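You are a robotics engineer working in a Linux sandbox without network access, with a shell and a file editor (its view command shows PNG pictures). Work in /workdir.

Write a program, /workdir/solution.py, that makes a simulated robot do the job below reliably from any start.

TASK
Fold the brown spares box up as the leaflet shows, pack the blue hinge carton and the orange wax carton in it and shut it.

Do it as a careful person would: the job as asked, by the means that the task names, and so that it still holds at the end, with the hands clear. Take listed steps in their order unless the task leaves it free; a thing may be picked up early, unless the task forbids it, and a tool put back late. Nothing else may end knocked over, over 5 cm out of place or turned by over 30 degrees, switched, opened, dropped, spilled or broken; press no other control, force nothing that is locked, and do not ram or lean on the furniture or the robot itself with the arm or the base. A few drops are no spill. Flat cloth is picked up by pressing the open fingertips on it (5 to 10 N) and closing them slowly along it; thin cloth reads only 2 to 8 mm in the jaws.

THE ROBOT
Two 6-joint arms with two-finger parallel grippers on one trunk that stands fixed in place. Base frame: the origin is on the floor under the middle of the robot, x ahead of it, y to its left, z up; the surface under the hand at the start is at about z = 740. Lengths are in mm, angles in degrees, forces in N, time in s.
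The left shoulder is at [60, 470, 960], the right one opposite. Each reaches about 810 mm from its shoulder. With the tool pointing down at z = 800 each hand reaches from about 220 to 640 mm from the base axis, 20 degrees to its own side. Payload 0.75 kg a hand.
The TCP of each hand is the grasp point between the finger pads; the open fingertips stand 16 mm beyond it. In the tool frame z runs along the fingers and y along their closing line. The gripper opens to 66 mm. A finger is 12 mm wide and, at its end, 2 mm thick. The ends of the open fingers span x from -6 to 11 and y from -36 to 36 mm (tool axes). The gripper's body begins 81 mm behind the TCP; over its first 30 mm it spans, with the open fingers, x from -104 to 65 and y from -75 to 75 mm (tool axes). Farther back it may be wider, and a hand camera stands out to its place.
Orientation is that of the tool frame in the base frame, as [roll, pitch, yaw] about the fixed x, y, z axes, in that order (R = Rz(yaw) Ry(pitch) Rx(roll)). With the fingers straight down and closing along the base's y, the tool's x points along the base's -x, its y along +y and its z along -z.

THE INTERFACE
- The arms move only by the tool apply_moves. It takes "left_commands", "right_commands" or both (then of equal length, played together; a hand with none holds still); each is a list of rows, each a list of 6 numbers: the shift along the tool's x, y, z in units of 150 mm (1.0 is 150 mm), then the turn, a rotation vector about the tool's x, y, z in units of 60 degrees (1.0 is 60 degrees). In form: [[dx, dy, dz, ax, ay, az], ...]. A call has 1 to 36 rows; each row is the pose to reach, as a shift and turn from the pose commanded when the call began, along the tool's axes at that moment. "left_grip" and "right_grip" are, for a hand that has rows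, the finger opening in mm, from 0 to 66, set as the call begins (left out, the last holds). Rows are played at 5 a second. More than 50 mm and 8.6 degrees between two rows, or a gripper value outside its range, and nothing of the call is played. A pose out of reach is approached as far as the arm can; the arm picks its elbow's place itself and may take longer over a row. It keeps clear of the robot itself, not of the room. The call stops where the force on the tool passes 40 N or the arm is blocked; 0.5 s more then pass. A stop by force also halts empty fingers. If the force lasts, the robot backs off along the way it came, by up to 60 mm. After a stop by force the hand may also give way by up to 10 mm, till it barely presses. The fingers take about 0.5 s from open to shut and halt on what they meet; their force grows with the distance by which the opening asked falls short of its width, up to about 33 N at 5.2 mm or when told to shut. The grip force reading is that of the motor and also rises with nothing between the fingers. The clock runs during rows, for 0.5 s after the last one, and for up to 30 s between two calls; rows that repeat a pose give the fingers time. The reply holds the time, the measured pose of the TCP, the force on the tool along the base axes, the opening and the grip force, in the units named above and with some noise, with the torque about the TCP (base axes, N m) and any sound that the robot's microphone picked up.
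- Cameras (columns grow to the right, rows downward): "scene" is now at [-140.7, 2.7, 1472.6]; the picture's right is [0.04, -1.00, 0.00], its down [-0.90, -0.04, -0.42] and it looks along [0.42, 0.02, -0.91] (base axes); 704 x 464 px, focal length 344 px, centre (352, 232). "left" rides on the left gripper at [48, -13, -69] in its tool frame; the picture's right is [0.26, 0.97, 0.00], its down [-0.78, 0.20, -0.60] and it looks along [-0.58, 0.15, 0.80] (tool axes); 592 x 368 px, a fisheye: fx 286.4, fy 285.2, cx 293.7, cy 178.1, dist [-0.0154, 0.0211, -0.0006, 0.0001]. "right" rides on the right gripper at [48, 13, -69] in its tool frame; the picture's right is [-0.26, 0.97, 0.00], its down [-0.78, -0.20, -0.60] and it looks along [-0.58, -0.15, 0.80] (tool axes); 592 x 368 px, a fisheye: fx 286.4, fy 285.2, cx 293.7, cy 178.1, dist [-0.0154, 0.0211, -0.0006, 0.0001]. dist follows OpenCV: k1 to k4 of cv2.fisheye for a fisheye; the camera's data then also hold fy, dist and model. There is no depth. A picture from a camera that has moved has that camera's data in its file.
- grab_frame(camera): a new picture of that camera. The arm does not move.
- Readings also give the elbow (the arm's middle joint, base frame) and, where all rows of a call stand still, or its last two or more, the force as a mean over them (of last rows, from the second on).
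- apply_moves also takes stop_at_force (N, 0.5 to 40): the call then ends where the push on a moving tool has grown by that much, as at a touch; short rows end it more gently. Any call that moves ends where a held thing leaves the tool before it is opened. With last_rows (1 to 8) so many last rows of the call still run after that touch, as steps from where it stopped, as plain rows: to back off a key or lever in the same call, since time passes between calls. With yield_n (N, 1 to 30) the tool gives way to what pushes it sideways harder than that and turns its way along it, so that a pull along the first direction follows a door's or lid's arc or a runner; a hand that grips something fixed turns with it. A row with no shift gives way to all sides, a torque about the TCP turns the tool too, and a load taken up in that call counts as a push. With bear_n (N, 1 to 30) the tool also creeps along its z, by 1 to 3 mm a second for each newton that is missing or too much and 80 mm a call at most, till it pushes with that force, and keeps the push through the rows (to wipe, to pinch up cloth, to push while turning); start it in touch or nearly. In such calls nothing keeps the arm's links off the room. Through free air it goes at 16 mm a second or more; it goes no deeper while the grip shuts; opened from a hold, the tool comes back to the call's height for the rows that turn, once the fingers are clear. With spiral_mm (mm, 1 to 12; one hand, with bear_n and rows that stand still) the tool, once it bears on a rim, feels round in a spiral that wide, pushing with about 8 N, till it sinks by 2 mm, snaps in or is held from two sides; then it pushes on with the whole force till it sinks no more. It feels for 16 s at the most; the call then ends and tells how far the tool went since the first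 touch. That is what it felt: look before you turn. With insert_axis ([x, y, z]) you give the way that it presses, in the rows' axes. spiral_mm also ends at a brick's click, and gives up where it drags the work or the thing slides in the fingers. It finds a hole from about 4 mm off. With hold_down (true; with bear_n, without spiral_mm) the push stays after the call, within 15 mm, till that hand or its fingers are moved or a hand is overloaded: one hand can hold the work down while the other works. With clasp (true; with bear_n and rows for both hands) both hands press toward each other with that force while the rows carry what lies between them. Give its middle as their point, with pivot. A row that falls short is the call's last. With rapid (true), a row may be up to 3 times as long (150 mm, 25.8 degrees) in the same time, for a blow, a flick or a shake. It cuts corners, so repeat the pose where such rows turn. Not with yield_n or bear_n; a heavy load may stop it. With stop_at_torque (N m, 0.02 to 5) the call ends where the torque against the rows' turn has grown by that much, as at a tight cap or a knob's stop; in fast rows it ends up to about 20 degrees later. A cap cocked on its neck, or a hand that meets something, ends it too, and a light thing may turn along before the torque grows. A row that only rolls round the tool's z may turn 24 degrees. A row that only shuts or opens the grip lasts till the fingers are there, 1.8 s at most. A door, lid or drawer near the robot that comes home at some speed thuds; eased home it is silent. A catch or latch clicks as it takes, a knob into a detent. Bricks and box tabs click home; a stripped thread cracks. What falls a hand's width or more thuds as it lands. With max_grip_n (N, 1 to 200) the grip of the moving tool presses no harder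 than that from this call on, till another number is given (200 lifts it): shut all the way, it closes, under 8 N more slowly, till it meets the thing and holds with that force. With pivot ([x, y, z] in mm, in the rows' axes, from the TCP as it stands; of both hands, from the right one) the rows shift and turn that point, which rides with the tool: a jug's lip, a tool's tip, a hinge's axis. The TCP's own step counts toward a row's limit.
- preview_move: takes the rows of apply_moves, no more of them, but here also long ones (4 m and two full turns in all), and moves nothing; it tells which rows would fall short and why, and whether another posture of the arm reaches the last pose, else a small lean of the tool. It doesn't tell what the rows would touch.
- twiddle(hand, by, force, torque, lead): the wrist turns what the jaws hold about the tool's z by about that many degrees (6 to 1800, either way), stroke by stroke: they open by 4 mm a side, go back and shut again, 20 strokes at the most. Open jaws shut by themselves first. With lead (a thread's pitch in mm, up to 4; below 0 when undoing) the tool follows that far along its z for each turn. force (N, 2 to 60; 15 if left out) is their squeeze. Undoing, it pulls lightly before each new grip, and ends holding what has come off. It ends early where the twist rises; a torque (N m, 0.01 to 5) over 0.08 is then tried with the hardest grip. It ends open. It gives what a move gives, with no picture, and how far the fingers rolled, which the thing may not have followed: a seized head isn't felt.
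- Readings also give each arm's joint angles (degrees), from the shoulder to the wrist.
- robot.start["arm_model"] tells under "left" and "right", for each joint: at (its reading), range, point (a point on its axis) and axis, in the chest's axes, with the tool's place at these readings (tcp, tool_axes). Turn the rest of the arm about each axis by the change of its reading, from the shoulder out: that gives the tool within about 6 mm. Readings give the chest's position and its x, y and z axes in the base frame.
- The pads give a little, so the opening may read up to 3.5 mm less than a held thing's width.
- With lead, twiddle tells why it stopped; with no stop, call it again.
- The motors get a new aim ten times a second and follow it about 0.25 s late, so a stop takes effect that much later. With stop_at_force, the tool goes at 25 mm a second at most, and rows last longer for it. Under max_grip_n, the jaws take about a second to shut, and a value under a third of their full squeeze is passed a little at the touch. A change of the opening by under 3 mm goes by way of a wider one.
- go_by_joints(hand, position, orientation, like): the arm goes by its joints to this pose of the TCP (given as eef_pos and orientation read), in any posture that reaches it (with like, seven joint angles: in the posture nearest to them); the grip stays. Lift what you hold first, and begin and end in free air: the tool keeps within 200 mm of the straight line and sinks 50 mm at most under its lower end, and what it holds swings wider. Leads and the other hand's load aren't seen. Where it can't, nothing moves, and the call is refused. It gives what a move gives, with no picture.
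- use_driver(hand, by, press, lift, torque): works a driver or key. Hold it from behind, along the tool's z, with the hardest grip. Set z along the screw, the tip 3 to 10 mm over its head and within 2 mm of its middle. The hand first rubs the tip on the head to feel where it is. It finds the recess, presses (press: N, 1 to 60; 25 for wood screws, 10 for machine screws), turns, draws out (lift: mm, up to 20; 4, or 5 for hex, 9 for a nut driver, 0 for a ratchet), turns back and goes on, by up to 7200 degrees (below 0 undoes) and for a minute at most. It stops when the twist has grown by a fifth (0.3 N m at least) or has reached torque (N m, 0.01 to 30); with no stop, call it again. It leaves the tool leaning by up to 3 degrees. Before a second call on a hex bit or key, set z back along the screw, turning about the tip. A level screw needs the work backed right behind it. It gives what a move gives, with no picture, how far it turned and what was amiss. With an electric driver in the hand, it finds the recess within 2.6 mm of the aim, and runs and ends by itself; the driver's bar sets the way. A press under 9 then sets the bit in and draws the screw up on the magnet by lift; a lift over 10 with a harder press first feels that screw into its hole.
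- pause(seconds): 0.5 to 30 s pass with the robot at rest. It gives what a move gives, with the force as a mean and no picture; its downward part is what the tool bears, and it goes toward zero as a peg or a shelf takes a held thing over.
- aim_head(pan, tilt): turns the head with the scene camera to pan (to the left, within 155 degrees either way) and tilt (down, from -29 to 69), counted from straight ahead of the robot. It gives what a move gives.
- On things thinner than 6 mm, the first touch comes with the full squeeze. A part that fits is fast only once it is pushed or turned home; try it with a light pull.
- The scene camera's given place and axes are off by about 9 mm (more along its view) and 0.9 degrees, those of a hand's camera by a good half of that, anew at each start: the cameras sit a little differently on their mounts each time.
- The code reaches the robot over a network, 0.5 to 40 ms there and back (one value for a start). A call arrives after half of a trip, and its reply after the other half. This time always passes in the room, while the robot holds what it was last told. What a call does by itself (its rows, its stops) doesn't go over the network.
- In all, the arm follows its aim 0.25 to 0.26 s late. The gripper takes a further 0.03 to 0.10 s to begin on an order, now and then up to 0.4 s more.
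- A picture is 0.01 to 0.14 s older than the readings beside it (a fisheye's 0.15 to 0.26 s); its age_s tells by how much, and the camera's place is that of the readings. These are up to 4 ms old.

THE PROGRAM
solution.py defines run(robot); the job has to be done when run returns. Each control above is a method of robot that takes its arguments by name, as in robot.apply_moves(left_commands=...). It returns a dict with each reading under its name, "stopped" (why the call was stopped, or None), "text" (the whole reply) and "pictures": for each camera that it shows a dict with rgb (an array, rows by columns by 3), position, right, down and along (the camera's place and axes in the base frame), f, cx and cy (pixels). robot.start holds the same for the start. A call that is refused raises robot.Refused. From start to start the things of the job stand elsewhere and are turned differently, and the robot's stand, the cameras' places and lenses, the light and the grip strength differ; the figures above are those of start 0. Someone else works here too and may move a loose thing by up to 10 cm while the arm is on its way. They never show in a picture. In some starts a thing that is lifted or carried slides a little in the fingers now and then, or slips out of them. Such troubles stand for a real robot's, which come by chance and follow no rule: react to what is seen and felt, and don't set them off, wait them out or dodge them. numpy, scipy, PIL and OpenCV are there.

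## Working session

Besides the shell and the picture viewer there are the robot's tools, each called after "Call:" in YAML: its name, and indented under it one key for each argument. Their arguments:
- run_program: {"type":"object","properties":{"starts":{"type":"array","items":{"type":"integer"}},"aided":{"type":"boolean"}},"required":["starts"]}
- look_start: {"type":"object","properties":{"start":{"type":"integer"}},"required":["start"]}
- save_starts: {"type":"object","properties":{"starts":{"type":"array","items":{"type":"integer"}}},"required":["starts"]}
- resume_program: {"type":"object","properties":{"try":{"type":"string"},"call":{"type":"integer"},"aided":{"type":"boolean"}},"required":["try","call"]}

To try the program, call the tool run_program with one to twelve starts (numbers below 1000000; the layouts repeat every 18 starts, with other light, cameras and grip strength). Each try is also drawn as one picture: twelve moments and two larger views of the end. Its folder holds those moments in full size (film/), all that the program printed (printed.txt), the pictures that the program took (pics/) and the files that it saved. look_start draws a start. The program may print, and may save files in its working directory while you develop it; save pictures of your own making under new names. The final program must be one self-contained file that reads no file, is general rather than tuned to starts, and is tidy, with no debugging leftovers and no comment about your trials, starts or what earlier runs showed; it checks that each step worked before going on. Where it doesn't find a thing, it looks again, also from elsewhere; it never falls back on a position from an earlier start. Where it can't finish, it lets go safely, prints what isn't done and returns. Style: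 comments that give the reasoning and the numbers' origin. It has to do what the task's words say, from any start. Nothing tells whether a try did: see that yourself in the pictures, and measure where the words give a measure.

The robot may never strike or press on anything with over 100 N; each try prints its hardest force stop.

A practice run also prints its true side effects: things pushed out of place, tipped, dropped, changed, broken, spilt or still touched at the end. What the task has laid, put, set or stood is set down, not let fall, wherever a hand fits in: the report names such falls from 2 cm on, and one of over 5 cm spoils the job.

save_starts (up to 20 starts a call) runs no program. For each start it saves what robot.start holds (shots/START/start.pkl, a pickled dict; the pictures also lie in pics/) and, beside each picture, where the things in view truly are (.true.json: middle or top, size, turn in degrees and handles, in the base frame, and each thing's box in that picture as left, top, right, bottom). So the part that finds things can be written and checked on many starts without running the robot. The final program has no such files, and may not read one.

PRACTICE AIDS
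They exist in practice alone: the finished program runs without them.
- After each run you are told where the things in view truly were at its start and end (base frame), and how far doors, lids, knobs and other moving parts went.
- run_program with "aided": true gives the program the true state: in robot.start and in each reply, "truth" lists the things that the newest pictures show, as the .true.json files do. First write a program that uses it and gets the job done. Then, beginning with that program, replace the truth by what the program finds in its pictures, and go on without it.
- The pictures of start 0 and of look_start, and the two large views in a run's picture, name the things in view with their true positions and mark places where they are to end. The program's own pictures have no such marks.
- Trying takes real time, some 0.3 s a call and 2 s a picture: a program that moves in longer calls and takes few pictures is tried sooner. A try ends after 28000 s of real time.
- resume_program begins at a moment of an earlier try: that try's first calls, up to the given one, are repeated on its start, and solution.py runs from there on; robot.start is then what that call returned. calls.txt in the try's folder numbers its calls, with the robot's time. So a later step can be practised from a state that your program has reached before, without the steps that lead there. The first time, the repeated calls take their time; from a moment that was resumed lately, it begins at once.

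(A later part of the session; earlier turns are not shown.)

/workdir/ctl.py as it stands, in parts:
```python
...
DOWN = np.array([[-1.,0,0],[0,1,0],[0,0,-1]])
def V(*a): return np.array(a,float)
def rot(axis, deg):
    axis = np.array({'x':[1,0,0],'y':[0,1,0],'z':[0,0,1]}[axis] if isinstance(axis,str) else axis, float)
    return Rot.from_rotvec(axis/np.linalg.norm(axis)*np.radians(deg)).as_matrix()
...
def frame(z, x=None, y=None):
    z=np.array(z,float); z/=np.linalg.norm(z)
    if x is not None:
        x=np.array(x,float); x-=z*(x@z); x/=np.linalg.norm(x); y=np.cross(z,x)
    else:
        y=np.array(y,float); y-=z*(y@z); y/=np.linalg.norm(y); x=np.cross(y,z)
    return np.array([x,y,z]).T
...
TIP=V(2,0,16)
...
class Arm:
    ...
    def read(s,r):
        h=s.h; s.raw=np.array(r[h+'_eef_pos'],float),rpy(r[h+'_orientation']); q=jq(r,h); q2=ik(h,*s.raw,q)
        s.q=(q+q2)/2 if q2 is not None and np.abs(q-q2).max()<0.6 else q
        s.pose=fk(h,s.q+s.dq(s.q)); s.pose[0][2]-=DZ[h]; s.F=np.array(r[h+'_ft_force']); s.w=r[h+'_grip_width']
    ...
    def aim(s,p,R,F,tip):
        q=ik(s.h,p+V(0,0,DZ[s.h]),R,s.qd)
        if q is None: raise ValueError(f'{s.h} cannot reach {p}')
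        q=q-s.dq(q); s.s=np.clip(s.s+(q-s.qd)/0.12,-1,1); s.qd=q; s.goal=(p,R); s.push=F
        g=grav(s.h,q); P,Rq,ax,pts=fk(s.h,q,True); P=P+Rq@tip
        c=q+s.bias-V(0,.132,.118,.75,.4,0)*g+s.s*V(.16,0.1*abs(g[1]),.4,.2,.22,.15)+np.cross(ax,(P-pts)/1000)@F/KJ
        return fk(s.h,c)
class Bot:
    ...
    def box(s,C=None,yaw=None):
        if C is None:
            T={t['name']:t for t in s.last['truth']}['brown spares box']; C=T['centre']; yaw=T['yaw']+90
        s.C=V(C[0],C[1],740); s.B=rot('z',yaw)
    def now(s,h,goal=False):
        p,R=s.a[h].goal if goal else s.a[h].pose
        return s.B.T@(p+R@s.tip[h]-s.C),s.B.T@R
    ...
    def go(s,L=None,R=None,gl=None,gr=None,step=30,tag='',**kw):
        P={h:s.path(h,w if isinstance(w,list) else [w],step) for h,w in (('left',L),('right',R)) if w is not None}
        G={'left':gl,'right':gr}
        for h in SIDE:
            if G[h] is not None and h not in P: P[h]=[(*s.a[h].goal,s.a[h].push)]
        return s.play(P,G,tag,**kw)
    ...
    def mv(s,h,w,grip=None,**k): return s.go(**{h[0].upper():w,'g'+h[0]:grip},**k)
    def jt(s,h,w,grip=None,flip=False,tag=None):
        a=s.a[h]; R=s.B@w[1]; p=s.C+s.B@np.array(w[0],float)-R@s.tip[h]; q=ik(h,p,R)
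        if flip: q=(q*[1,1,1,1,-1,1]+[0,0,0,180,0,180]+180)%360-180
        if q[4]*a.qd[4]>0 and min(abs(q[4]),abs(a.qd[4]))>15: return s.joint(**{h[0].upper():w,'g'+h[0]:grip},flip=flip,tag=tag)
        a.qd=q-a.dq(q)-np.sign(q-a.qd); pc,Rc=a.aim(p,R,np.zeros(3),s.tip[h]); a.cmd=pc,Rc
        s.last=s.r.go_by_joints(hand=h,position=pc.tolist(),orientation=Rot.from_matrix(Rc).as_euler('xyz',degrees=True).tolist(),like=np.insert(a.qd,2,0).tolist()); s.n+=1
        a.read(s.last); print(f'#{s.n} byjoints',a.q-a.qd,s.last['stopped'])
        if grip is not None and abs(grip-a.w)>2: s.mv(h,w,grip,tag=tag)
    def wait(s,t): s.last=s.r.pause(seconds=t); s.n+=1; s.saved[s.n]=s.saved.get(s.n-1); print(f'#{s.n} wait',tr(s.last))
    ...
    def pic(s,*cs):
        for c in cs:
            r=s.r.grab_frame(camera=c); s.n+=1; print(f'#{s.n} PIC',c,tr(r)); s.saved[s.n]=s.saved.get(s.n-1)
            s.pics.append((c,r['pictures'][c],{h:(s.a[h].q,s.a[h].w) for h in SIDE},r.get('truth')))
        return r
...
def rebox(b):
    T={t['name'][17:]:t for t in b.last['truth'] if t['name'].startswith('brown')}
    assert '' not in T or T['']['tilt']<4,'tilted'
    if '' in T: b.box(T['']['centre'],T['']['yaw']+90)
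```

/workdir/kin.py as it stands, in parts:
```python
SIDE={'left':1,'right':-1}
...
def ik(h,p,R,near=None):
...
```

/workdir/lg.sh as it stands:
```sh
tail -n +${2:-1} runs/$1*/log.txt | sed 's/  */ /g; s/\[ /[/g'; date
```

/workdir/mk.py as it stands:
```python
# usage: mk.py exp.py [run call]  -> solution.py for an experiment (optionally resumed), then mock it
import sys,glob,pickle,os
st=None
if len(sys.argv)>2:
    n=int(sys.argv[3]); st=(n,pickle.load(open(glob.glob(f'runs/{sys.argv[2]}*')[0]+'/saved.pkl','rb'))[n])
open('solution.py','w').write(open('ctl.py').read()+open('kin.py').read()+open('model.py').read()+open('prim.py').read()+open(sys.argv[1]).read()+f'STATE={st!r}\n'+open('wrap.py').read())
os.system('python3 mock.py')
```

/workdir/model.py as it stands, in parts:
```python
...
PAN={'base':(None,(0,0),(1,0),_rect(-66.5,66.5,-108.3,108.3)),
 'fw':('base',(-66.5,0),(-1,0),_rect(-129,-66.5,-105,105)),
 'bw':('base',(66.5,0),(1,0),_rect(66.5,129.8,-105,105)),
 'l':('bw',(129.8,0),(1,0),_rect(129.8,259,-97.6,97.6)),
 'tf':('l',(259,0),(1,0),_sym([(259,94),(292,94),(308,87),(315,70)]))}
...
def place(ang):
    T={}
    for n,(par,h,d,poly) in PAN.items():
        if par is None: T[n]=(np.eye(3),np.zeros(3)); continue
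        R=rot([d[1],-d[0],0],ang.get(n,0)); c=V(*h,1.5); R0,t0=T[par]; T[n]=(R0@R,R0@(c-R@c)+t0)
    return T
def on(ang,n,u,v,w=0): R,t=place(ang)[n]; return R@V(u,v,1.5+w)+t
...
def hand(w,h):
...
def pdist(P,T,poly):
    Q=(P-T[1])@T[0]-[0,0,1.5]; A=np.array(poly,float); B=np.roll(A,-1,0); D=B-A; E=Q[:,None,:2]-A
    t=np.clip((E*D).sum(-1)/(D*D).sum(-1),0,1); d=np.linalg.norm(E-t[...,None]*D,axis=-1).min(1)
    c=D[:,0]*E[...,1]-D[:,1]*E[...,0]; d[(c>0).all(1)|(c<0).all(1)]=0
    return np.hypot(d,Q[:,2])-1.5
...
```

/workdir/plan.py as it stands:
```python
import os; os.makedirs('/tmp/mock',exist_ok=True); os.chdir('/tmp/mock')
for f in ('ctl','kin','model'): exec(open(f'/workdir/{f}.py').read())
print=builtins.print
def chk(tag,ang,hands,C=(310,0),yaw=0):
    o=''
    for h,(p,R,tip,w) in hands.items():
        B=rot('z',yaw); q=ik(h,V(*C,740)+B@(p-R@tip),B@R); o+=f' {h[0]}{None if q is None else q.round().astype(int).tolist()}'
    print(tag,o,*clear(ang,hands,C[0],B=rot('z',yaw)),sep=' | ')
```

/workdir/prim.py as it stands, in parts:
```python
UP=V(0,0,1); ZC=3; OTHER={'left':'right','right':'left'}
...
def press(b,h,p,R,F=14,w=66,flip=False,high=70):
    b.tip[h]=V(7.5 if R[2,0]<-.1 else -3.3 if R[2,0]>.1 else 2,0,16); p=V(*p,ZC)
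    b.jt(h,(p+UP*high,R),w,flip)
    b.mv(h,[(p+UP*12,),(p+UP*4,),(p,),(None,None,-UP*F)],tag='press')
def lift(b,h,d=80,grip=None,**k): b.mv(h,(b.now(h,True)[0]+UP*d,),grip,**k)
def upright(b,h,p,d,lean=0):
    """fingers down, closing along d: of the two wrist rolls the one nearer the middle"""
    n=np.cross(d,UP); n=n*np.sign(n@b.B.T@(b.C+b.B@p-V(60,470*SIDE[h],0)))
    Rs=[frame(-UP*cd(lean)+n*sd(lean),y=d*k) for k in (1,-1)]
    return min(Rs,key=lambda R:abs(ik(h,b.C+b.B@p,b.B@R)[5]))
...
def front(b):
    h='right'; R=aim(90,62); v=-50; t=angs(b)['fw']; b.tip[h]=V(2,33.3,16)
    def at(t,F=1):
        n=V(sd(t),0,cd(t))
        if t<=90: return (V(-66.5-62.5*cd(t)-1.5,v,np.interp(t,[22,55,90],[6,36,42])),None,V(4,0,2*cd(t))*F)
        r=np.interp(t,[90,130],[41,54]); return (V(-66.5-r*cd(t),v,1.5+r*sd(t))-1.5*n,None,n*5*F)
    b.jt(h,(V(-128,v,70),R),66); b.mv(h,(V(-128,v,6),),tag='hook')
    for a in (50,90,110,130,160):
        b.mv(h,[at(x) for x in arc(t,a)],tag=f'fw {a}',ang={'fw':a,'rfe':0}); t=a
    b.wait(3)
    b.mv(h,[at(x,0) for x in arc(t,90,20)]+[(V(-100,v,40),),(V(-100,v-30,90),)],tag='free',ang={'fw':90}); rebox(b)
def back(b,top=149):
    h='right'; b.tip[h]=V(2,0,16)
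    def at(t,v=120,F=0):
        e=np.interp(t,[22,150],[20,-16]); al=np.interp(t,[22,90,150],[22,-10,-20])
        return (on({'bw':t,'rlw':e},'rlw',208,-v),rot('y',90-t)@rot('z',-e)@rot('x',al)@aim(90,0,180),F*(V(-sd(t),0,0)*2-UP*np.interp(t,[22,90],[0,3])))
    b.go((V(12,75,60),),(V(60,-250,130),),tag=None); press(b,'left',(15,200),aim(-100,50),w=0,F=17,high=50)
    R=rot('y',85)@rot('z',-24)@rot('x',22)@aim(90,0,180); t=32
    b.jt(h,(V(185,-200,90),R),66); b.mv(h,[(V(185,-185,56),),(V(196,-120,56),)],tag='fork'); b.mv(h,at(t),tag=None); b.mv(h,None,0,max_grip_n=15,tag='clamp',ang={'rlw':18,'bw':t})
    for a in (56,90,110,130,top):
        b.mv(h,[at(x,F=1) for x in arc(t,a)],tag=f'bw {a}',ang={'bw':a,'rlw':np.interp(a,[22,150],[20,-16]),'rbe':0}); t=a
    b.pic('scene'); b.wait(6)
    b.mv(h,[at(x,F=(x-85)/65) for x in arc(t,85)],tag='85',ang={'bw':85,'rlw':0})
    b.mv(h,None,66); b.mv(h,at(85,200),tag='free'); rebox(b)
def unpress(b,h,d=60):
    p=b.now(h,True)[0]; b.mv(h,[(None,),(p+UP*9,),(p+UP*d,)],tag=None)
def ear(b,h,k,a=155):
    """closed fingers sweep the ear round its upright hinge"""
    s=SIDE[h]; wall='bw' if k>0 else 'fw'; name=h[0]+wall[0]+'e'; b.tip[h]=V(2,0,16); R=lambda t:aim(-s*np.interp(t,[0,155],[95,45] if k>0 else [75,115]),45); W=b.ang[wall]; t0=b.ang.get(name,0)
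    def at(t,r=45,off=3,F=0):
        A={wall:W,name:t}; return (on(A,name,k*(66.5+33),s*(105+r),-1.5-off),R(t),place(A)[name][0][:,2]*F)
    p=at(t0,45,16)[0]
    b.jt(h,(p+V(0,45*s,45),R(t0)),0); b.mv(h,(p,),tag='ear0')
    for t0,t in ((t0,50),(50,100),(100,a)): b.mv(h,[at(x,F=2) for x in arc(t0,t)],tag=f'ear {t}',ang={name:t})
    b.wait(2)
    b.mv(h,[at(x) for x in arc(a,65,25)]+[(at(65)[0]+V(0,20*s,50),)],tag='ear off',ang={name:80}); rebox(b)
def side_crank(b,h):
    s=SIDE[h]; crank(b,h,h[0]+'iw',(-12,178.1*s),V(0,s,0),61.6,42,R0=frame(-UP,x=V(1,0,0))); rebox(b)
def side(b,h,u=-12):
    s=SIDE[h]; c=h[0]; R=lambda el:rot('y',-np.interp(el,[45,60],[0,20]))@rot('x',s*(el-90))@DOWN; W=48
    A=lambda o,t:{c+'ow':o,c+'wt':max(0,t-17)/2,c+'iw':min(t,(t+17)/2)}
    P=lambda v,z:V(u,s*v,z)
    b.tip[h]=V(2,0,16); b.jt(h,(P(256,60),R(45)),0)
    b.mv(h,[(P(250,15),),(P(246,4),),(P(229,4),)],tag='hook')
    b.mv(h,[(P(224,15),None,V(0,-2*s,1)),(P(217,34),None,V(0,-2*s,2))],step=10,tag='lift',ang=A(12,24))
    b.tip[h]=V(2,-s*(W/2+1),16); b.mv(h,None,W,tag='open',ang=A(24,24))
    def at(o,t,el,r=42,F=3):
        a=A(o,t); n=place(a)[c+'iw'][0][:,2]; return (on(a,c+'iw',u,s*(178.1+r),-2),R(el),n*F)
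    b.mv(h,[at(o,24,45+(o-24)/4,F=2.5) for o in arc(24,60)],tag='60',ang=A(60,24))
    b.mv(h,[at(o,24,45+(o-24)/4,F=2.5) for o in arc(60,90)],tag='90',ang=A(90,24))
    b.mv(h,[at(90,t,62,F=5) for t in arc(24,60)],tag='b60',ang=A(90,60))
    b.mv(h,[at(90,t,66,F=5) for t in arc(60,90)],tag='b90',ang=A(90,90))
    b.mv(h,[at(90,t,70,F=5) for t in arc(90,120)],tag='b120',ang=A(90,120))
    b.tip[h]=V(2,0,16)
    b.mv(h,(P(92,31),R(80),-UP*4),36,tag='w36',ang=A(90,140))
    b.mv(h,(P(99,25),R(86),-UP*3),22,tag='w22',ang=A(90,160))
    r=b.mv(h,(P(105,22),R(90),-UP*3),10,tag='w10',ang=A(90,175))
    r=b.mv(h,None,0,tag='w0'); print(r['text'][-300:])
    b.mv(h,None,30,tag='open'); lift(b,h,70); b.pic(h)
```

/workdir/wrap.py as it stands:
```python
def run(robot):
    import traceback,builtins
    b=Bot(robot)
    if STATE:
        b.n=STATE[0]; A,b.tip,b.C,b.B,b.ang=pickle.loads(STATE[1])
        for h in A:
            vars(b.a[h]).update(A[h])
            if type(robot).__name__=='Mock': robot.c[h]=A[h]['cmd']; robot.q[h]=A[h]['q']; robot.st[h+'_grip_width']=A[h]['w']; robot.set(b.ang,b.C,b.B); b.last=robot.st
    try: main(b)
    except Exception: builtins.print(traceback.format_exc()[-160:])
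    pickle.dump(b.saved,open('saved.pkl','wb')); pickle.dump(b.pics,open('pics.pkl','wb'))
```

```bash
cd /workdir && sh lg.sh 033 | sed 's/lfe=-24 //; s/liw=16 //'
```

```text
#111 R [-32.1 -148.4 87. ] e[-1.5 -0.3 -0.8] F[8 2 -8] w0.0 box 362,18,741 y16 t0 bw=70 fw=79 rbe=86 rfe=88 riw=17 
#113 hook R [-11.7 -236.1 2.5] e[0.3 -7.1 -1.5] F[-6 -5 4] w0.0 box 362,18,741 y16 t0 bw=70 fw=79 rbe=86 rfe=88 riw=16 
#114 lift R [-10.8 -217.2 37.7] e[1.2 -0.2 3.7] F[11 -3 -8] w0.0 box 362,18,741 y16 t0 bw=70 fw=79 rbe=86 rfe=88 riw=37 row=3 rwt=9 
#115 open R [-10.8 -199.3 56.1] e[1.2 -0. 4.4] F[10 -3 -6] w47.8 box 362,18,741 y16 t0 bw=70 fw=79 rbe=86 rfe=88 riw=44 row=10 rwt=13 
#116 60 R [-15.2 -145.6 104.5] e[-3.2 3.6 0.8] F[11 0 -6] w47.8 box 362,18,741 y16 t0 bw=70 fw=79 rbe=86 rfe=88 riw=35 row=54 rwt=9 
#117 90 R [-12.9 -88.2 110.3] e[-0.9 4.4 -0.1] F[-8 -6 4] w48.0 box 362,18,741 y16 t0 bw=70 fw=79 rbe=89 rfe=89 riw=30 row=88 rwt=7 
#118 b60 R [-13.6 -67. 91.3] e[-1.6 3.5 -2.3] F[-7 -5 5] w48.0 box 362,18,741 y16 t0 bw=70 fw=79 rbe=95 rfe=99 riw=51 row=92 rwt=14 
#119 b90 R [-13.3 -63.5 69.5] e[-1.3 -1.3 -2.4] F[-12 -8 12] w48.2 box 362,18,741 y16 t0 bw=70 fw=79 rbe=96 rfe=102 riw=83 row=92 rwt=13 
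#120 b120 R [-9.7 -62.8 65.4] e[2.3 2.8 16. ] F[-14 -7 32] w49.2 box 362,18,741 y16 t0 bw=70 fw=79 rbe=93 rfe=96 riw=92 row=92 rwt=9 
STOP stopped in row 2 (right hand): the force on the tool passed its limit at 40 N (t
#121 w36 R [-1.3 -88.4 61. ] e[0. 0. 0.] F[2 1 3] w58.1 box 364,21,741 y17 t0 bw=71 fw=79 rbe=91 rfe=91 riw=91 row=90 rwt=8 
STOP stopped in row 3 (right hand): the force on the tool passed its limit at 40 N (t
#122 w22 R [3.6 -83.2 66.7] e[0. 0. 0.] F[9 9 1] w34.6 box 365,30,741 y17 t0 bw=71 fw=79 rbe=91 rfe=100 riw=94 row=90 rwt=8 
#123 w10 R [7.3 -86.4 71. ] e[19.3 18.6 49. ] F[-10 -8 35] w13.9 box 365,35,741 y17 t0 bw=72 fw=79 rbe=91 rfe=92 riw=102 row=91 rwt=4 
STOP stopped in row 1 (right hand): the force on the tool passed its limit at 40 N (t
#124 w0 R [8.3 -86.7 71.7] e[0. 0. 0.] F[0 0 1] w14.9 box 366,35,741 y17 t0 bw=73 fw=79 rbe=91 rfe=90 riw=104 row=90 rwt=5 
st axes: [[1.0, 0.0, 0.0001], [0.0, 1.0, 0.0001], [-0.0001, -0.0001, 1.0]]
head pan, tilt: [0.0, 55.1]
stops so far: 3, the hardest at 40 N
stopped in row 1 (right hand): the force on the tool passed its limit at 40 N (the readings are from after the stop); the commanded pose is now the measured one
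#125 open R [9.4 -86.2 72.7] e[1.1 0.5 1. ] F[1 1 -6] w29.8 box 366,35,741 y17 t0 bw=73 fw=79 rbe=90 rfe=90 riw=92 row=90 rwt=5 
#126 R [11.8 -84.2 150.2] e[3.5 2.5 8.5] F[2 2 -7] w29.8 box 365,40,741 y17 t0 bw=73 fw=79 rbe=86 rfe=89 riw=60 row=50 
#127 PIC right box 365,40,741 y17 t0 bw=73 fw=79 rbe=86 rfe=89 riw=60 row=50 
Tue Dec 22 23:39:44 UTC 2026
```

```bash
cd /workdir && cat e2.py; grep -h "wt=[1-9][0-9]" runs/0[0-2]*/log.txt runs/0[0-2]*/printed.txt | sed 's/  */ /g; s/\[ /[/g' | cut -c1-170 | tail -40
```

```text
def ratchet(b,h,name,P0,d,L,R0,strokes,press=12):
    """P0 hinge point, d outward unit, R0 tool frame at rest"""
    H=h[0].upper(); g='g'+h[0]; ax=np.cross(d,[0,0,1.]); sg=np.sign(R0[:,1]@d)
    def go(w,grip=None,**k): return b.go(**{H:w,g:grip},**k)
    def tip(w): b.tip[h]=V(2,-sg*(w/2+.3),16)
    tip(66); P=P0+d*(L+4-66.6)+[0,0,1.8]
    b.joint(**{H:(P+[0,0,40],rot(ax,-2)@R0)})
    go((P+[0,0,8],),66,step=12,tag=None)
    F=[0,0,-press]
    for a in strokes:
        go([(P,),(None,None,F)],step=3,tag='down')
        rest=angs(b)[name]; w=L*cd(rest)-(3 if rest>5 else 0); tip(w)
        go([(P,None,F)]*4,max(w-8,0),max_grip_n=10,tag='pinch')
        go((P,rot(ax,a)@R0,F),tag='rock')
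        tip(66)
        go([(P,None,[0,0,-4])]*3+[(P+[0,0,2],rot(ax,-2)@R0)],66,tag='back')
    go((P+[0,0,80],))
def bend(b,h,name,P0,d,R0,a,hold=0,r=20):
    H=h[0].upper(); g='g'+h[0]; ax=np.cross(d,[0,0,1.]); b.tip[h]=V(2,0,16); rebox(b)
    def go(w,grip=None,**k): return b.go(**{H:w,g:grip},**k)
    def at(t,r,F=0): return (P0+[0,0,.5]+r*(d*cd(t)+V(0,0,sd(t))),rot(ax,max(t,40)-90)@R0,[0,0,-F])
    t=angs(b)[name]
    b.joint(**{H:at(t,85),g:30},tag=None)
    go(at(t,r),step=15,tag='in'); go([at(t,r)]*3,0,max_grip_n=200,tag='clamp')
    go([at(x,r,3) for x in np.linspace(t,a,int((a-t)/6)+2)],tag=f'bent {a}')
    if hold: go([at(a,r,3)]*(5*hold),tag='held')
    go([at(x,r,3) for x in np.linspace(a,a-25,5)],tag='back')
    go([at(a-25,r)]*2+[at(a-25,100)],60,step=15,tag='FREE')
def main(b):
    b.box([304,30],-3.3)
    b.head(0,55)
    b.absolute('left',V(350,330,950),DOWN); b.absolute('right',V(350,-300,950),DOWN)
    b.pic('scene')
    A=(b,'left','liw',V(0,178.1,3),V(0,1,0))
    ratchet(*A,61.6,DOWN,(35,55,55))
    for a,hold in ((95,0),(95,8),(120,0),(145,0)): bend(*A,DOWN,a,hold)
    b.go(L=[(None,)]*40)
    b.pic('scene','left')
#34 L [8.5 233.1 25.8] e[8.5 15.1 -0.2] F[6 10 -7] w66.0 box 305,28,741 y-4 t0 liw=11 lwt=10 
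#35 L [8.2 231.2 30.5] e[8.2 13.2 0.5] F[8 6 -8] w66.0 box 305,28,741 y-4 t0 liw=12 lwt=13 
#36 L [7.5 216.3 49.8] e[7.5 13.1 4. ] F[-3 12 2] w65.8 box 305,28,741 y-4 t0 liw=36 lwt=13 
#37 L [6.6 201.8 63.8] e[6.6 7.8 2.1] F[0 4 -6] w66.0 box 305,28,741 y-4 t0 liw=48 low=4 lwt=14 
#23 bent 95 L [1.6 174.5 26.4] e[1.6 -1.9 3. ] F[-5 6 4] w1.9 box 300,24,742 y-4 t0 liw=83 lwt=10 
#19 down R [-89.1 -104.2 2.8] e[0.9 1.5 -0.2] F[10 5 17] w66.0 box 377,-26,773 y-69 t28 bw=32 l=5 rbe=14 riw=13 rwt=38 
#20 pinch R [-89.5 -102. 2.7] e[0.5 3.7 -0.3] F[-2 0 15] w54.2 box 378,-27,773 y-69 t28 bw=32 l=5 rbe=14 riw=12 rwt=38 
#21 rock R [-89.6 -101.6 1.1] e[0.4 4.1 -1.9] F[-7 -5 21] w54.0 box 377,-26,772 y-69 t27 bw=69 rbe=13 riw=12 rwt=40 
#22 off R [-89.3 -104.2 51.8] e[0.7 1.5 -1.2] F[9 7 -7] w66.0 box 383,-25,800 y-70 t29 bw=26 rbe=13 row=-2 rwt=19 
#24 at ear R [-96.7 -136.3 6.6] e[0.1 -2.3 2.1] F[-2 2 9] w66.0 box 414,15,742 y-76 t0 bw=23 rbe=14 rwt=10 
#25 ear R [-97. -136.6 6.3] e[-0.2 -2.6 1.8] F[0 0 9] w44.4 box 412,18,742 y-78 t0 bw=23 rbe=14 riw=-2 rwt=10 
#26 drag R [-68.8 -133.4 4.5] e[0.5 0.6 -0. ] F[8 6 -8] w43.9 box 440,-58,742 y-38 t0 bw=22 rbe=14 rwt=14 
#27 rock R [-69.6 -134.6 1.8] e[-0.3 -0.6 -2.7] F[-15 -5 6] w43.9 box 440,-58,742 y-38 t0 bw=22 rbe=14 rwt=14 
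#28 relax R [-68.8 -133.5 7.2] e[0.5 0.5 0.7] F[12 7 -6] w43.9 box 440,-58,742 y-38 t0 bw=22 rbe=14 rwt=14 
#29 open R [-68.8 -133.7 7.5] e[0.5 0.3 1. ] F[12 5 -7] w66.0 box 440,-58,742 y-38 t0 bw=22 rbe=14 rwt=14 
#30 off R [-67.9 -132.5 65.1] e[1.4 1.5 -1.4] F[2 1 -6] w66.0 box 440,-58,742 y-38 t0 bw=22 rbe=14 rwt=14 
```

```bash
cd /workdir && for f in $(grep -l "bent 145" runs/0[0-2]*/log.txt runs/0[0-2]*/printed.txt); do echo $f; grep -E "bent|held|back|FREE" $f | sed 's/  */ /g; s/\[ /[/g' | cut -c1-150; done
```

```text
runs/015_start3/log.txt
#10 back L [0.1 177.1 6.2] e[0.1 -0. -0.6] F[7 -6 -7] w66.0 box 304,28,742 y-3 t0 liw=11 
#14 back L [-0.6 176.5 7.8] e[-0.6 -0.6 1. ] F[7 -6 -7] w66.0 box 304,29,742 y-3 t0 liw=32 
STOP stopped in row 4 (left hand): the held thing left the tool; the commanded pose i
#18 back L [2.8 175.7 10.5] e[2.8 -1.4 3.7] F[7 -6 -6] w66.0 box 304,26,742 y-4 t0 liw=31 
#23 bent 95 L [1.6 174.5 26.4] e[1.6 -1.9 3. ] F[-5 6 4] w1.9 box 300,24,742 y-4 t0 liw=83 lwt=10 
#24 back L [0.5 184.4 25.2] e[0.5 -0.6 2.9] F[7 -5 -6] w1.9 box 294,25,742 y-6 t0 liw=63 lwt=6 
#25 FREE L [1.8 210.9 101.4] e[1.8 -1.4 4. ] F[0 0 -7] w60.2 box 294,24,742 y-5 t0 liw=40 low=1 lwt=1 
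#29 bent 95 L [2.5 173.8 26.4] e[2.5 -2.6 3. ] F[-6 6 4] w1.9 box 294,21,742 y-5 t0 liw=84 lwt=9 
#31 held L [3.2 173.6 26.7] e[3.2 -2.8 3.3] F[-5 5 3] w1.9 box 293,21,742 y-6 t0 liw=85 lwt=9 
#32 back L [2.1 184.1 25.4] e[2.1 -0.9 3.1] F[8 -5 -5] w1.9 box 287,22,742 y-7 t0 liw=64 low=1 lwt=4 
#33 FREE L [2.8 210.7 101.4] e[2.8 -1.6 3.9] F[0 0 -8] w60.0 box 291,22,742 y-6 t0 liw=48 low=1 lwt=1 
#37 bent 120 L [0.7 165.7 24.8] e[0.7 -2.4 3.9] F[-7 9 4] w1.9 box 289,20,741 y-6 t0 liw=108 low=2 lwt=9 
#38 back L [2.3 175.7 27. ] e[2.3 -0.7 3.6] F[8 -7 -6] w1.9 box 288,21,742 y-7 t0 liw=87 low=1 lwt=6 
#39 FREE L [2.1 170.1 107.5] e[2.1 0.7 4.4] F[0 1 -8] w60.2 box 288,18,742 y-6 t0 liw=55 lwt=1 
#43 bent 145 L [2.1 158.2 17. ] e[2.1 -3.5 2. ] F[-5 10 7] w1.9 box 284,16,741 y-6 t0 liw=135 lwt=9 
#44 back L [2.7 165.5 24.5] e[2.7 -2.6 3.7] F[8 -11 -6] w1.9 box 285,16,742 y-6 t0 liw=112 low=2 lwt=5 
#45 FREE L [1. 124.8 95.7] e[1. -3.3 5.6] F[0 0 -7] w60.5 box 284,8,742 y-6 t0 liw=69 low=1 lwt=1 
runs/016_start3/log.txt
#49 bent 145 L [1.8 150.5 23.2] e[1.8 -3. 2.5] F[-7 12 6] w1.9 box 281,7,741 y-6 t0 fw=1 liw=136 lwt=7 
#50 back L [0.4 172.4 36.6] e[0.4 -0.4 3.6] F[7 -8 -6] w1.9 box 280,8,742 y-7 t0 fw=1 liw=94 low=1 lwt=4 
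#51 FREE L [1.3 159.7 108.7] e[1.3 -1. 6.7] F[1 0 -6] w60.2 box 279,8,742 y-7 t0 fw=1 liw=72 low=1 lwt=1 
#55 bent 145 L [1.5 152.1 23.3] e[1.5 -1.4 2.6] F[-7 12 5] w1.9 box 275,8,742 y-7 t0 fw=1 liw=136 low=1 lwt=7 
#56 back L [1.9 171.9 36.3] e[1.9 -1. 3.3] F[7 -8 -5] w1.9 box 275,7,742 y-8 t0 fw=1 liw=95 low=1 lwt=4 
#57 FREE L [2.9 160.6 107.7] e[2.9 -0.1 5.7] F[2 -1 -7] w60.0 box 275,7,742 y-8 t0 fw=1 liw=75 low=1 lwt=1 
#61 bent 145 L [1.2 148.9 23.7] e[1.2 -4.7 3. ] F[-7 11 7] w1.9 box 272,6,741 y-8 t0 fw=1 liw=138 lwt=6 
 held [('inner wall', 139.0), ('wall top', 5.6)]
#63 back L [2.4 171.7 37. ] e[2.4 -1.2 4. ] F[7 -8 -2] w1.9 box 273,6,742 y-9 t0 fw=1 liw=98 lwt=2 
#64 FREE L [0.7 159. 108. ] e[0.7 -1.7 6. ] F[1 0 -7] w60.2 box 273,6,742 y-9 t0 fw=1 liw=83 lwt=2 
#68 bent 145 L [1.7 150.2 23.9] e[1.7 -3.3 3.2] F[-7 10 7] w1.9 box 270,7,741 y-9 t0 fw=1 liw=139 lwt=5 
 held [('inner wall', 139.7), ('wall top', 4.9)]
 held [('inner wall', 139.9), ('wall top', 4.9)]
 held [('inner wall', 140.0), ('wall top', 4.9)]
 held [('inner wall', 140.1), ('wall top', 4.9)]
#73 back L [2.1 172.3 37.3] e[2.1 -0.6 4.2] F[9 -9 -3] w1.9 box 272,6,742 y-9 t0 fw=1 liw=97 lwt=2 
#74 FREE L [2.3 160. 105.3] e[2.3 -0.7 3.3] F[0 0 -7] w60.2 box 272,6,742 y-9 t0 fw=1 liw=83 lwt=1 
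#78 bent 155 L [2.8 144. 30.7] e[2.8 -6.9 14.6] F[-12 16 26] w1.9 box 271,4,741 y-9 t0 fw=1 liw=138 low=9 lwt=5 
#79 back L [3.4 166.6 36.2] e[3.4 -1.3 4.5] F[6 -9 0] w1.9 box 273,6,742 y-9 t0 fw=1 liw=108 lwt=2 
#80 FREE L [3. 142.4 104.6] e[3. -1.5 7.1] F[1 1 -7] w60.2 box 273,5,742 y-9 t0 fw=1 liw=83 lwt=1 
```

```bash
cd /workdir && python3 - <<'E'
s=open('prim.py').read()
s=s.replace("R=aim(90,62); v=-50;","R=aim(90,58); v=-42;").replace("[6,36,42]","[6,38,49]").replace("[90,130],[41,54]","[90,130],[48,55]").replace("b.wait(3)","b.wait(15)")
s=s.replace("""    b.pic('scene'); b.wait(6)
""","""    unpress(b,'left',70); R=aim(-90,55); b.tip['left']=V(2,0,16); P=lambda t,off=0:on({'bw':t},'bw',118,55,-1.5-off)
    b.jt('left',(P(141)+UP*45,R),0); b.mv('left',(P(141),),tag='on wall')
    b.go((P(156),None,V(-5,0,-11)),at(152),tag='over',ang={'bw':153},step=8); b.wait(15); t=152
    b.mv('left',(P(141)+UP*60,),tag=None); press(b,'left',(15,200),aim(-100,50),w=0,F=12,high=70)
""")
s=s.replace("W=b.ang[wall]; t0","W=91; t0").replace("k*(66.5+33)","k*(66.5+22)").replace("def ear(b,h,k,a=155)","def ear(b,h,k,a=146)").replace("at(x,F=2)","at(x,F=1.3)")
s=s.replace("at(90,t,62,F=5)","at(88,t,62,F=4.5)").replace("at(90,t,66,F=5)","at(89,t,66,F=4.5)").replace("at(90,t,70,F=5)","at(90,t,70,F=4.5)")
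s=s.replace("    b.tip[h]=V(2,0,16)\n    b.mv(h,(P(92","    assert b.now(h)[0][2]<58\n    b.tip[h]=V(2,0,16)\n    b.mv(h,(P(92")
s=s.replace("(P(229,4),)],tag='hook')","(P(231,4),)],0,max_grip_n=200,tag='hook')")
open('prim.py','w').write(s)
E
cat > e6.py <<'E'
def main(b):
    rebox(b)
    front(b); unpress(b,'left',50); rebox(b); back(b); b.ang.update(fw=90,bw=90,lfe=-24,rfe=-24,rbe=-20,lbe=-20)
    side_crank(b,'right')
    unpress(b,'left',90); side_crank(b,'left'); press(b,'left',(-5,55),aim(-90,56),w=0,F=17,high=90)
    ear(b,'right',1); ear(b,'right',-1); side(b,'right')
E
python3 mk.py e6.py 031 52
```

```text
#69 None | r[23, 61, 75, 117, 63, 96] | r.f+-rlw -1@35 | r.d405-riw 2 | r.d405-table 5
#70 clamp | r[23, 61, 75, 117, 63, 96] | r.d405-riw 2 | r.d405-table 5
#79 over | l[47, 32, 113, 72, 18, -101] | r[29, 33, 127, 113, 59, -45] | r.f--rlw -1@25
#81 None | l[46, 22, 111, 45, 24, -73] | r.f--rlw -1@25
#82 None | l[27, 12, 137, 75, 35, -130] | r.f--rlw -1@25
#83 press | l[27, 27, 136, 96, 35, -155] | r.f--rlw -1@25
#84 85 | r[21, 47, 88, 96, 77, 52] | r.f+-rlw -1@15
#89 down | r[38, 35, 101, 8, 43, -156] | r.f+-table -0
#91 rock | r[55, 53, 72, -25, 87, -127] | r.cam-rlw 2
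#95 down | l[48, 23, 125, -1, 30, -123] | l.f--table -0
#97 rock | l[57, 46, 86, -16, 89, -106] | l.cam-llw 2
#99 None | l[51, 20, 113, 40, 22, -65] | l.rail-l 2 | l.rail-tf 2 | l.rail-llw 2
#100 press | l[51, 33, 114, 80, 15, -107] | l.rail-l 2 | l.rail-llw 2
#101 None | r[20, 46, 76, 55, 66, -111] | l.rail-l 2 | l.rail-llw 2
#102 ear0 | r[25, 53, 72, 58, 61, -111] | l.rail-l 2 | l.rail-llw 2
#103 ear 50 | r[29, 39, 103, 79, 40, -122] | l.rail-l 2 | l.rail-llw 2 | r.f+-rbe -1@15
#104 ear 100 | r[38, 36, 111, 106, 25, -130] | l.rail-l 2 | l.rail-llw 2
#105 ear 146 | r[46, 37, 108, 137, 13, -142] | l.rail-l 2 | l.rail-llw 2 | r.rail-fw 6 | r.rail-rlw 6
#107 ear off | r[29, 29, 109, 77, 38, -116] | l.rail-l 2 | l.rail-llw 2
#108 None | r[29, 15, 139, 97, 37, -141] | l.rail-l 2 | l.rail-llw 2
#109 ear0 | r[38, 26, 135, 115, 35, -154] | l.rail-l 2 | l.rail-llw 2 | r.f--rfe -1@31
#110 ear 50 | r[31, 34, 114, 81, 43, -133] | l.rail-l 2 | l.rail-llw 2
#111 ear 100 | r[34, 41, 100, 67, 51, -125] | l.rail-l 2 | l.rail-llw 2 | r.rail-rlw -1
#112 ear 146 | r[38, 44, 92, 61, 58, -124] | l.rail-l 2 | l.rail-llw 2 | r.rail-l 8 | r.rail-rlw -1
#114 ear off | r[28, 28, 112, 69, 49, -123] | l.rail-l 2 | l.rail-llw 2
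#115 None | r[12, 30, 112, 63, 56, -41] | l.rail-l 2 | l.rail-llw 2
#116 hook | r[16, 39, 111, 70, 51, -48] | l.rail-l 2 | l.rail-llw 2
#117 lift | r[18, 34, 111, 68, 51, -43] | l.rail-l 2 | l.rail-llw 2
#118 open | r[18, 34, 111, 68, 51, -43] | l.rail-l 2 | l.rail-llw 2 | r.f+-riw -1@19
#119 60 | r[30, 21, 116, 64, 36, -33] | l.rail-l 2 | l.rail-llw 2
#120 90 | r[42, 19, 114, 50, 21, -13] | l.rail-l 2 | l.rail-llw 2
#121 b60 | r[45, 23, 112, 49, 19, -10] | l.rail-l 2 | l.rail-llw 2
#122 b90 | r[48, 26, 109, 35, 17, 5] | l.rail-l 2 | l.rail-llw 2 | r.f--row -1@49
#123 b120 | r[50, 29, 108, 22, 15, 19] | l.rail-l 2 | l.rail-llw 2 | r.f--rfe -1@51 | r.d405-rlw 5
#124 w36 | r[54, 31, 104, -8, 23, 52] | l.rail-l 2 | l.rail-llw 2 | r.f+-riw -1@18 | r.f--rfe -1@23 | r.d405-l 4 | r.d405-rlw 2
#125 w22 | r[55, 33, 102, -17, 29, 60] | l.rail-l 2 | l.rail-llw 2 | r.f--rfe -1@21 | r.d405-l 4 | r.d405-rlw 3
#126 w10 | r[56, 34, 100, -20, 33, 64] | l.rail-l 2 | l.rail-llw 2 | r.f+-riw -1@15 | r.f--rfe -1@19 | r.d405-l 4 | r.d405-rlw 4
#127 w0 | r[56, 34, 100, -20, 33, 64] | l.rail-l 2 | l.rail-llw 2 | r.f+-riw -1@17 | r.f--rfe -1@17 | r.f--row -1@34 | r.d405-l 4 | r.d405-rlw 4
#128 open | r[56, 34, 100, -20, 33, 64] | l.rail-l 2 | l.rail-llw 2 | r.d405-l 4 | r.d405-rlw 4
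#129  | r[56, 26, 98, -15, 43, 58] | l.rail-l 2 | l.rail-llw 2 | r.d405-tf 4
mock ok 78 calls 1 pics 125 s
```

```bash
cd /workdir && python3 - <<'E'
s=open('prim.py').read()
s=s.replace("[95,45] if k>0 else [75,115]),45)","[95,40] if k>0 else [65,95]),47)").replace("[45,60],[0,20]","[45,60],[0,25]")
s=s.replace("(-12,178.1*s),V(0,s,0),61.6,42,R0=frame(-UP,x=V(1,0,0))","(-8,178.1*s),V(0,s,0),61.6,42,R0=rot('y',-8)@frame(-UP,x=V(1,0,0))")
open('prim.py','w').write(s)
E
sed -i "s/(-5,55),aim(-90,56)/(-18,58),aim(-80,56)/" e6.py; python3 mk.py e6.py 031 52 | grep -v '^#\S* \S* | [lr]\[[^|]*| [lr].f[^|]*$'
```

```text
#69 None | r[23, 61, 75, 117, 63, 96] | r.f+-rlw -1@35 | r.d405-riw 2 | r.d405-table 5
#70 clamp | r[23, 61, 75, 117, 63, 96] | r.d405-riw 2 | r.d405-table 5
#79 over | l[47, 32, 113, 72, 18, -101] | r[29, 33, 127, 113, 59, -45] | r.f--rlw -1@25
#96 down | l[52, 22, 128, -18, 26, -103] | l.f--table -0 | l.d405-chest 3
#97 pinch | l[52, 23, 127, -18, 26, -103] | l.f--liw -1@58 | l.d405-chest 3
#98 rock | l[60, 45, 89, -22, 86, -103] | l.d405-chest 6
MOCK call 50 left jump [ 56.  26. 117.  60.   8. -74.] [  56.   30.  117.   94.    7. -108.]
#105 ear 50 | r[30, 38, 104, 77, 38, -119] | r.f+-rbe -1@27
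#107 ear 146 | r[48, 36, 108, 147, 8, -147] | r.cam-rfe 6 | r.d405-l 7
#111 ear0 | r[42, 24, 138, 132, 29, -158] | r.rail-chest 14
#114 ear 146 | r[40, 38, 105, 75, 41, -122] | r.f+-rfe -1@17
MOCK call 72 right jump [ 47.  22. 114.  58.  13. -21.] [ 50.  23. 112.  33.  12.   6.]
MOCK call 73 right jump [ 50.  26. 112.  37.  10.   2.] [ 51.  27. 111.  10.  11.  31.]
MOCK call 74 right jump [ 50.  28. 112.  13.   8.  27.] [ 53.  29. 109. -13.  13.  55.]
#126 w36 | r[55, 30, 108, -24, 18, 67] | r.f+-riw -1@20 | r.f--rfe -1@22
#127 w22 | r[57, 32, 105, -30, 25, 74] | r.f+-riw -1@15 | r.f--rfe -1@24
#128 w10 | r[58, 33, 103, -32, 30, 76] | r.f+-riw -1@15 | r.f--rfe -1@20
#129 w0 | r[58, 33, 103, -32, 30, 76] | r.f+-riw -1@17 | r.f--rfe -1@18 | r.f--row -1@34
mock ok 80 calls 1 pics 126 s
```

```bash
cd /workdir && cat >> prim.py <<'E'
def shift(b,h,to,yaw):
    b.tip[h]=V(2,0,16); P=V(-66.5,0,16); R=upright(b,h,P,V(1,0,0))
    b.jt(h,(P+UP*75,R),40); b.mv(h,(P,),tag=None); b.mv(h,None,0,max_grip_n=200,tag='wall')
    b.box(to,yaw); b.mv(h,(P+UP*.5,R),step=20,tag='shift'); b.mv(h,None,40,tag=None); lift(b,h,75); rebox(b)
E
cat > e6.py <<'E'
def main(b):
    rebox(b)
    front(b); unpress(b,'left',50); rebox(b); back(b); b.ang.update(fw=90,bw=90,lfe=-24,rfe=-24,rbe=-20,lbe=-20)
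    b.mv('right',(V(-40,-230,170),),tag=None); unpress(b,'left',90); shift(b,'right',(425,0),0)
    side_crank(b,'right'); side_crank(b,'left'); press(b,'left',(-18,58),aim(-80,56),w=0,F=17,high=90)
    ear(b,'right',1); ear(b,'right',-1); side(b,'right')
E
Q=1 python3 mk.py e6.py 031 52 | tail -62 | cut -c1-120
```

```text
#74 bw 130 | r[25, 33, 115, 97, 65, -7]
#75 bw 149 | r[29, 32, 126, 110, 58, -39]
#76 None | l[27, 12, 137, 75, 35, -130]
#77 None | l[46, 24, 111, 49, 23, -77]
#78 on wall | l[46, 30, 112, 66, 19, -95]
#79 over | l[47, 32, 113, 72, 18, -101] | r[29, 33, 127, 113, 59, -45] | r.f--rlw -1@25
#81 None | l[46, 22, 111, 45, 24, -73] | r.f--rlw -1@25
#82 None | l[27, 12, 137, 75, 35, -130] | r.f--rlw -1@25
#83 press | l[27, 27, 136, 96, 35, -155] | r.f--rlw -1@25
#84 85 | r[21, 47, 88, 96, 77, 52] | r.f+-rlw -1@15
#85  | r[21, 47, 88, 96, 77, 52]
#86 free | r[12, 46, 90, 89, 84, 50]
#87 None | r[6, 29, 120, 87, 85, 37]
#88 None | l[27, 8, 136, 69, 36, -122]
#90 None | r[63, 41, 69, 5, 70, -38]
#91 None | r[63, 48, 71, 5, 61, -38]
#92 wall | r[63, 48, 71, 5, 61, -38]
#93 shift | r[56, 55, 57, 5, 68, -31]
#94 None | r[56, 55, 57, 5, 68, -31]
#95  | r[56, 49, 54, 5, 77, -31]
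#96 None | r[36, 26, 105, 1, 41, -139]
#97 down | r[36, 33, 106, 0, 33, -138] | r.f+-table -0
#98 pinch | r[36, 33, 105, 0, 34, -138] | r.f+-riw -1@58
#99 rock | r[50, 54, 70, -27, 87, -120]
#100 off | r[37, 27, 103, -2, 43, -136]
#101 None | l[38, 27, 104, -7, 42, -141]
#102 down | l[38, 34, 104, -8, 35, -140] | l.f--table -0
#103 pinch | l[38, 34, 104, -8, 35, -140] | l.f--liw -1@58
#104 rock | l[52, 55, 68, -35, 88, -123]
#105 off | l[39, 28, 102, -10, 45, -138]
#107 None | l[44, 30, 95, 36, 33, -68]
#108 press | l[44, 41, 96, 52, 25, -87]
#109 None | r[15, 43, 82, 56, 58, -108]
#110 ear0 | r[20, 50, 77, 59, 53, -107] | r.f+-rbe -1@32
#111 ear 50 | r[26, 37, 105, 84, 32, -118] | r.f+-rbe -1@27
#112 ear 100 | r[36, 35, 110, 117, 15, -129]
MOCK call 61 right jump [  43.   37.  105.  163.    6. -160.] [ 44.  38. 102.  23.  -6. -16.]
#113 ear 146 | r[44, 38, 103, 23, -5, -16] | r.cam-rfe 6 | r.d405-l 7
MOCK call 63 right jump [ 44.  38. 102.  23.  -6. -16.] [ 42.  35. 105. -14.  -7.  17.]
#115 ear off | r[26, 28, 111, -99, -30, 71]
#117 ear0 | r[43, 25, 135, 151, 25, -163]
#118 ear 50 | r[32, 31, 121, 108, 27, -136]
#119 ear 100 | r[33, 36, 109, 88, 31, -122]
#120 ear 146 | r[36, 38, 103, 79, 36, -118] | r.f+-rfe -1@17
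#122 ear off | r[29, 23, 120, 87, 30, -118]
#123 None | r[8, 27, 119, 71, 49, -42]
#124 hook | r[12, 37, 116, 80, 45, -50]
#125 lift | r[14, 32, 116, 78, 45, -44]
#126 open | r[14, 32, 116, 78, 45, -44] | r.f+-riw -1@19
#127 60 | r[28, 19, 119, 72, 26, -33]
#128 90 | r[41, 20, 114, 38, 10, 6]
#129 b60 | r[43, 24, 111, 32, 9, 14]
MOCK call 78 right jump [ 44.  24. 111.  32.   9.  14.] [ 46.  25. 108.   4.  12.  42.]
#130 b90 | r[46, 28, 108, 3, 10, 44] | r.f--row -1@49
#131 b120 | r[47, 31, 106, -15, 12, 63] | r.f--rfe -1@52
#132 w36 | r[51, 34, 101, -27, 24, 77] | r.f+-riw -1@20 | r.f--rfe -1@22
#133 w22 | r[52, 36, 98, -29, 32, 80] | r.f+-riw -1@15 | r.f--rfe -1@24
#134 w10 | r[53, 37, 96, -30, 37, 81] | r.f+-riw -1@15 | r.f--rfe -1@20
#135 w0 | r[53, 37, 96, -30, 37, 81] | r.f+-riw -1@17 | r.f--rfe -1@18 | r.f--row -1@34
#136 open | r[53, 37, 96, -30, 37, 81]
#137  | r[53, 29, 94, -24, 45, 74]
mock ok 86 calls 1 pics 137 s
```

```bash
cd /workdir && cat >> plan.py <<'E'
import functools
@functools.lru_cache(None)
def hpts(w,h):
    H=hand(w,h); return np.r_[H['f+'][::2],H['f-'][::2]],np.concatenate([H[k] for k in ('rail','cam','d405','wrist')])[::2]
def score(h,ang,p,R,tip,w,C,yaw,skip=()):
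    B=rot('z',yaw); q=ik(h,V(*C,740)+B@(p-R@tip),B@R)
    if q is None or q[1]>67 or q[2]<25 or q[4]>120 or abs(q[3])>168 or abs(q[5])>168: return None
    Fi,Bo=[(X-tip)@R.T+p for X in hpts(w,h)]; d=np.linalg.norm(Fi-p,axis=1); Fi=Fi[d>14]; d=d[d>14]
    body=min(Bo[:,2].min(),np.hypot(np.maximum(Bo@B[0]+C[0]-176,0),np.maximum(abs(Bo[:,2]-72)-23,0)).min()-10)
    if body<3: return None
    T=place(ang); fin=(Fi[:,2]/d).min()
    for k in PAN:
        if k in ('base','lwt','rwt'): continue
        body=min(body,pdist(Bo,T[k],PAN[k][3]).min())
        if body<3: return None
        if k not in skip: fin=min(fin,(pdist(Fi,T[k],PAN[k][3])/d).min())
    return body,np.degrees(fin),q
def best(h,ang,p,tip=TIP,w=0,C=(425,0),yaw=0,AZ=range(-30,151,12),EL=range(30,91,10),RO=range(-180,180,22),skip=(),n=8):
    o=[]
    for az in AZ:
        for el in EL:
            for ro in RO:
                r=score(h,ang,p,aim(-SIDE[h]*az,el,ro),tip,w,C,yaw,skip)
                if r: o.append((min(r[0],r[2][4]-3,r[1]*2+15),az,el,ro,*r))
    for s,az,el,ro,b,f,q in sorted(o,key=lambda x:-x[0])[:n]: print(f'  az{az} el{el} ro{ro}: body {b:.0f} fing {f:.0f} q',q.round().astype(int))
E
cat > t.py <<'E'
exec(open('/workdir/plan.py').read())
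A=dict(fw=90,bw=90,lfe=-24,rfe=-24,lbe=-20,riw=17,liw=17)
for k,n,ts in ((1,'rbe',(-20,60,146)),(-1,'rfe',(-24,60,146))):
  for t in ts:
    A[n]=t; print(n,t); best('right',A,on(A,n,k*(66.5+28),-(105+48),-4.5 if t>0 else -17),AZ=range(20,141,15),RO=range(-90,91,30),n=4)
  A[n]=82
E
time python3 t.py
```

```text
rbe -20
  az110 el40 ro30: body 42 fing 11 q [ 18  60  61  53  72 -85]
  az110 el40 ro0: body 35 fing 14 q [  18   59   61   54   72 -115]
  az125 el50 ro30: body 32 fing 20 q [ 21  66  42  39  85 -82]
  az110 el40 ro90: body 32 fing 7 q [ 18  60  60  53  73 -25]
rbe 60
  az80 el40 ro60: body 27 fing 12 q [ 26  39 107  90  39 -72]
  az65 el40 ro30: body 26 fing 10 q [  30   36  114  117   29 -114]
  az95 el40 ro60: body 26 fing 20 q [ 23  43  96  72  50 -66]
  az80 el50 ro60: body 26 fing 8 q [ 29  37 103  69  32 -50]
rbe 146
  az65 el40 ro-90: body 16 fing 12 q [ 38  40 104 116  23 134]
  az65 el40 ro90: body 13 fing 12 q [ 37  40 103 115  23 -45]
  az50 el40 ro90: body 10 fing 21 q [ 43  39 107 160  16 -76]
  az50 el30 ro90: body 9 fing 19 q [ 42  42 111 168  33 -84]
rfe -24
  az20 el90 ro-60: body 67 fing 10 q [ 51  30 103   0  47 -29]
  az50 el90 ro-30: body 67 fing 10 q [ 51  30 103   0  47 -29]
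  az80 el90 ro0: body 67 fing 10 q [ 51  30 103   0  47 -29]
  az110 el90 ro30: body 67 fing 10 q [ 51  30 103   0  47 -29]
rfe 60
  az20 el40 ro60: body 34 fing 12 q [  57   32  124 -123   33 -147]
  az80 el40 ro30: body 30 fing 18 q [  29   34  118  103   37 -114]
  az20 el40 ro0: body 35 fing 8 q [  57   32  123 -122   33  152]
  az20 el40 ro-60: body 34 fing 7 q [  57   32  123 -122   33   92]
rfe 146
  az95 el40 ro0: body 17 fing 4 q [  35   40  103   83   42 -129]
  az95 el30 ro30: body 17 fing 13 q [  32   44  104   95   51 -113]
  az95 el40 ro30: body 16 fing 11 q [ 35  40 103  83  42 -99]
  az80 el30 ro30: body 18 fing -1 q [  36   40  114  120   44 -125]
real	0m26.426s
user	0m26.450s
sys	0m0.032s
```

```bash
cd /workdir && python3 - <<'E'
s=open('prim.py').read()
s=s.replace("R=lambda t:aim(-s*np.interp(t,[0,155],[95,40] if k>0 else [65,95]),47)","R=lambda t:aim(*[np.interp(t,[0,146],x) for x in (V([105,62],[40,40],[30,90]) if k>0 else V([70,95],[55,38],[30,30]))*V([-s],[1],[-s])])").replace("k*(66.5+22)","k*(66.5+26)").replace("def at(t,r=45,off=3,F=0)","def at(t,r=48,off=3,F=0)")
s=s.replace("R=lambda el:rot('y',-np.interp(el,[45,60],[0,25]))@rot('x',s*(el-90))@DOWN","R=lambda el:rot('y',-np.interp(el,[76,82],[0,25]))@rot('x',s*(el-90))@DOWN")
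s=s.replace("45+(o-24)/4","np.interp(o,[24,60,80,90],[45,62,76,78])").replace("at(88,t,62,F=4.5)","at(88,t,78+(t-24)/9,F=4.5)").replace("at(89,t,66,","at(89,t,82,").replace("at(90,t,70,","at(90,t,82,").replace("R(80)","R(84)")
open('prim.py','w').write(s)
E
Q=1 python3 mk.py e6.py 031 52 | tail -30 | cut -c1-120
```

```text
#107 None | l[44, 30, 95, 36, 33, -68]
#108 press | l[44, 41, 96, 52, 25, -87]
#110 None | r[12, 49, 73, 59, 71, -85]
#111 ear0 | r[17, 57, 67, 61, 66, -84] | r.f+-rbe -1@29
#112 ear 50 | r[21, 42, 100, 81, 46, -77]
#113 ear 100 | r[30, 39, 108, 105, 33, -63]
#114 ear 146 | r[37, 40, 105, 128, 21, -50]
#116 ear off | r[21, 32, 107, 81, 44, -65]
#117 None | r[36, 11, 136, 87, 18, -79]
#118 ear0 | r[43, 23, 130, 113, 15, -100]
#119 ear 50 | r[31, 30, 118, 93, 28, -96]
#120 ear 100 | r[31, 37, 108, 90, 36, -98] | r.d405-rlw 6
#121 ear 146 | r[33, 41, 104, 91, 43, -102]
#123 ear off | r[28, 23, 118, 80, 33, -85]
#124 None | r[8, 27, 119, 71, 49, -42]
#125 hook | r[12, 37, 116, 80, 45, -50]
#126 lift | r[14, 32, 116, 78, 45, -44]
#127 open | r[14, 32, 116, 78, 45, -44] | r.f+-riw -1@19
#128 60 | r[28, 23, 106, 42, 42, 4]
#129 90 | r[42, 26, 94, 9, 46, 41]
#130 b60 | r[51, 26, 99, -21, 34, 70]
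#131 b90 | r[51, 30, 98, -22, 33, 73]
#132 b120 | r[51, 33, 99, -25, 29, 76] | r.f--rfe -1@50
#133 w36 | r[52, 35, 98, -27, 30, 79] | r.f+-riw -1@21 | r.f--rfe -1@26
#134 w22 | r[52, 36, 98, -29, 32, 80] | r.f+-riw -1@15 | r.f--rfe -1@24
#135 w10 | r[53, 37, 96, -30, 37, 81] | r.f+-riw -1@15 | r.f--rfe -1@20
#136 w0 | r[53, 37, 96, -30, 37, 81] | r.f+-riw -1@17 | r.f--rfe -1@18 | r.f--row -1@34
#137 open | r[53, 37, 96, -30, 37, 81]
#138  | r[53, 29, 94, -24, 45, 74]
mock ok 87 calls 1 pics 140 s
```

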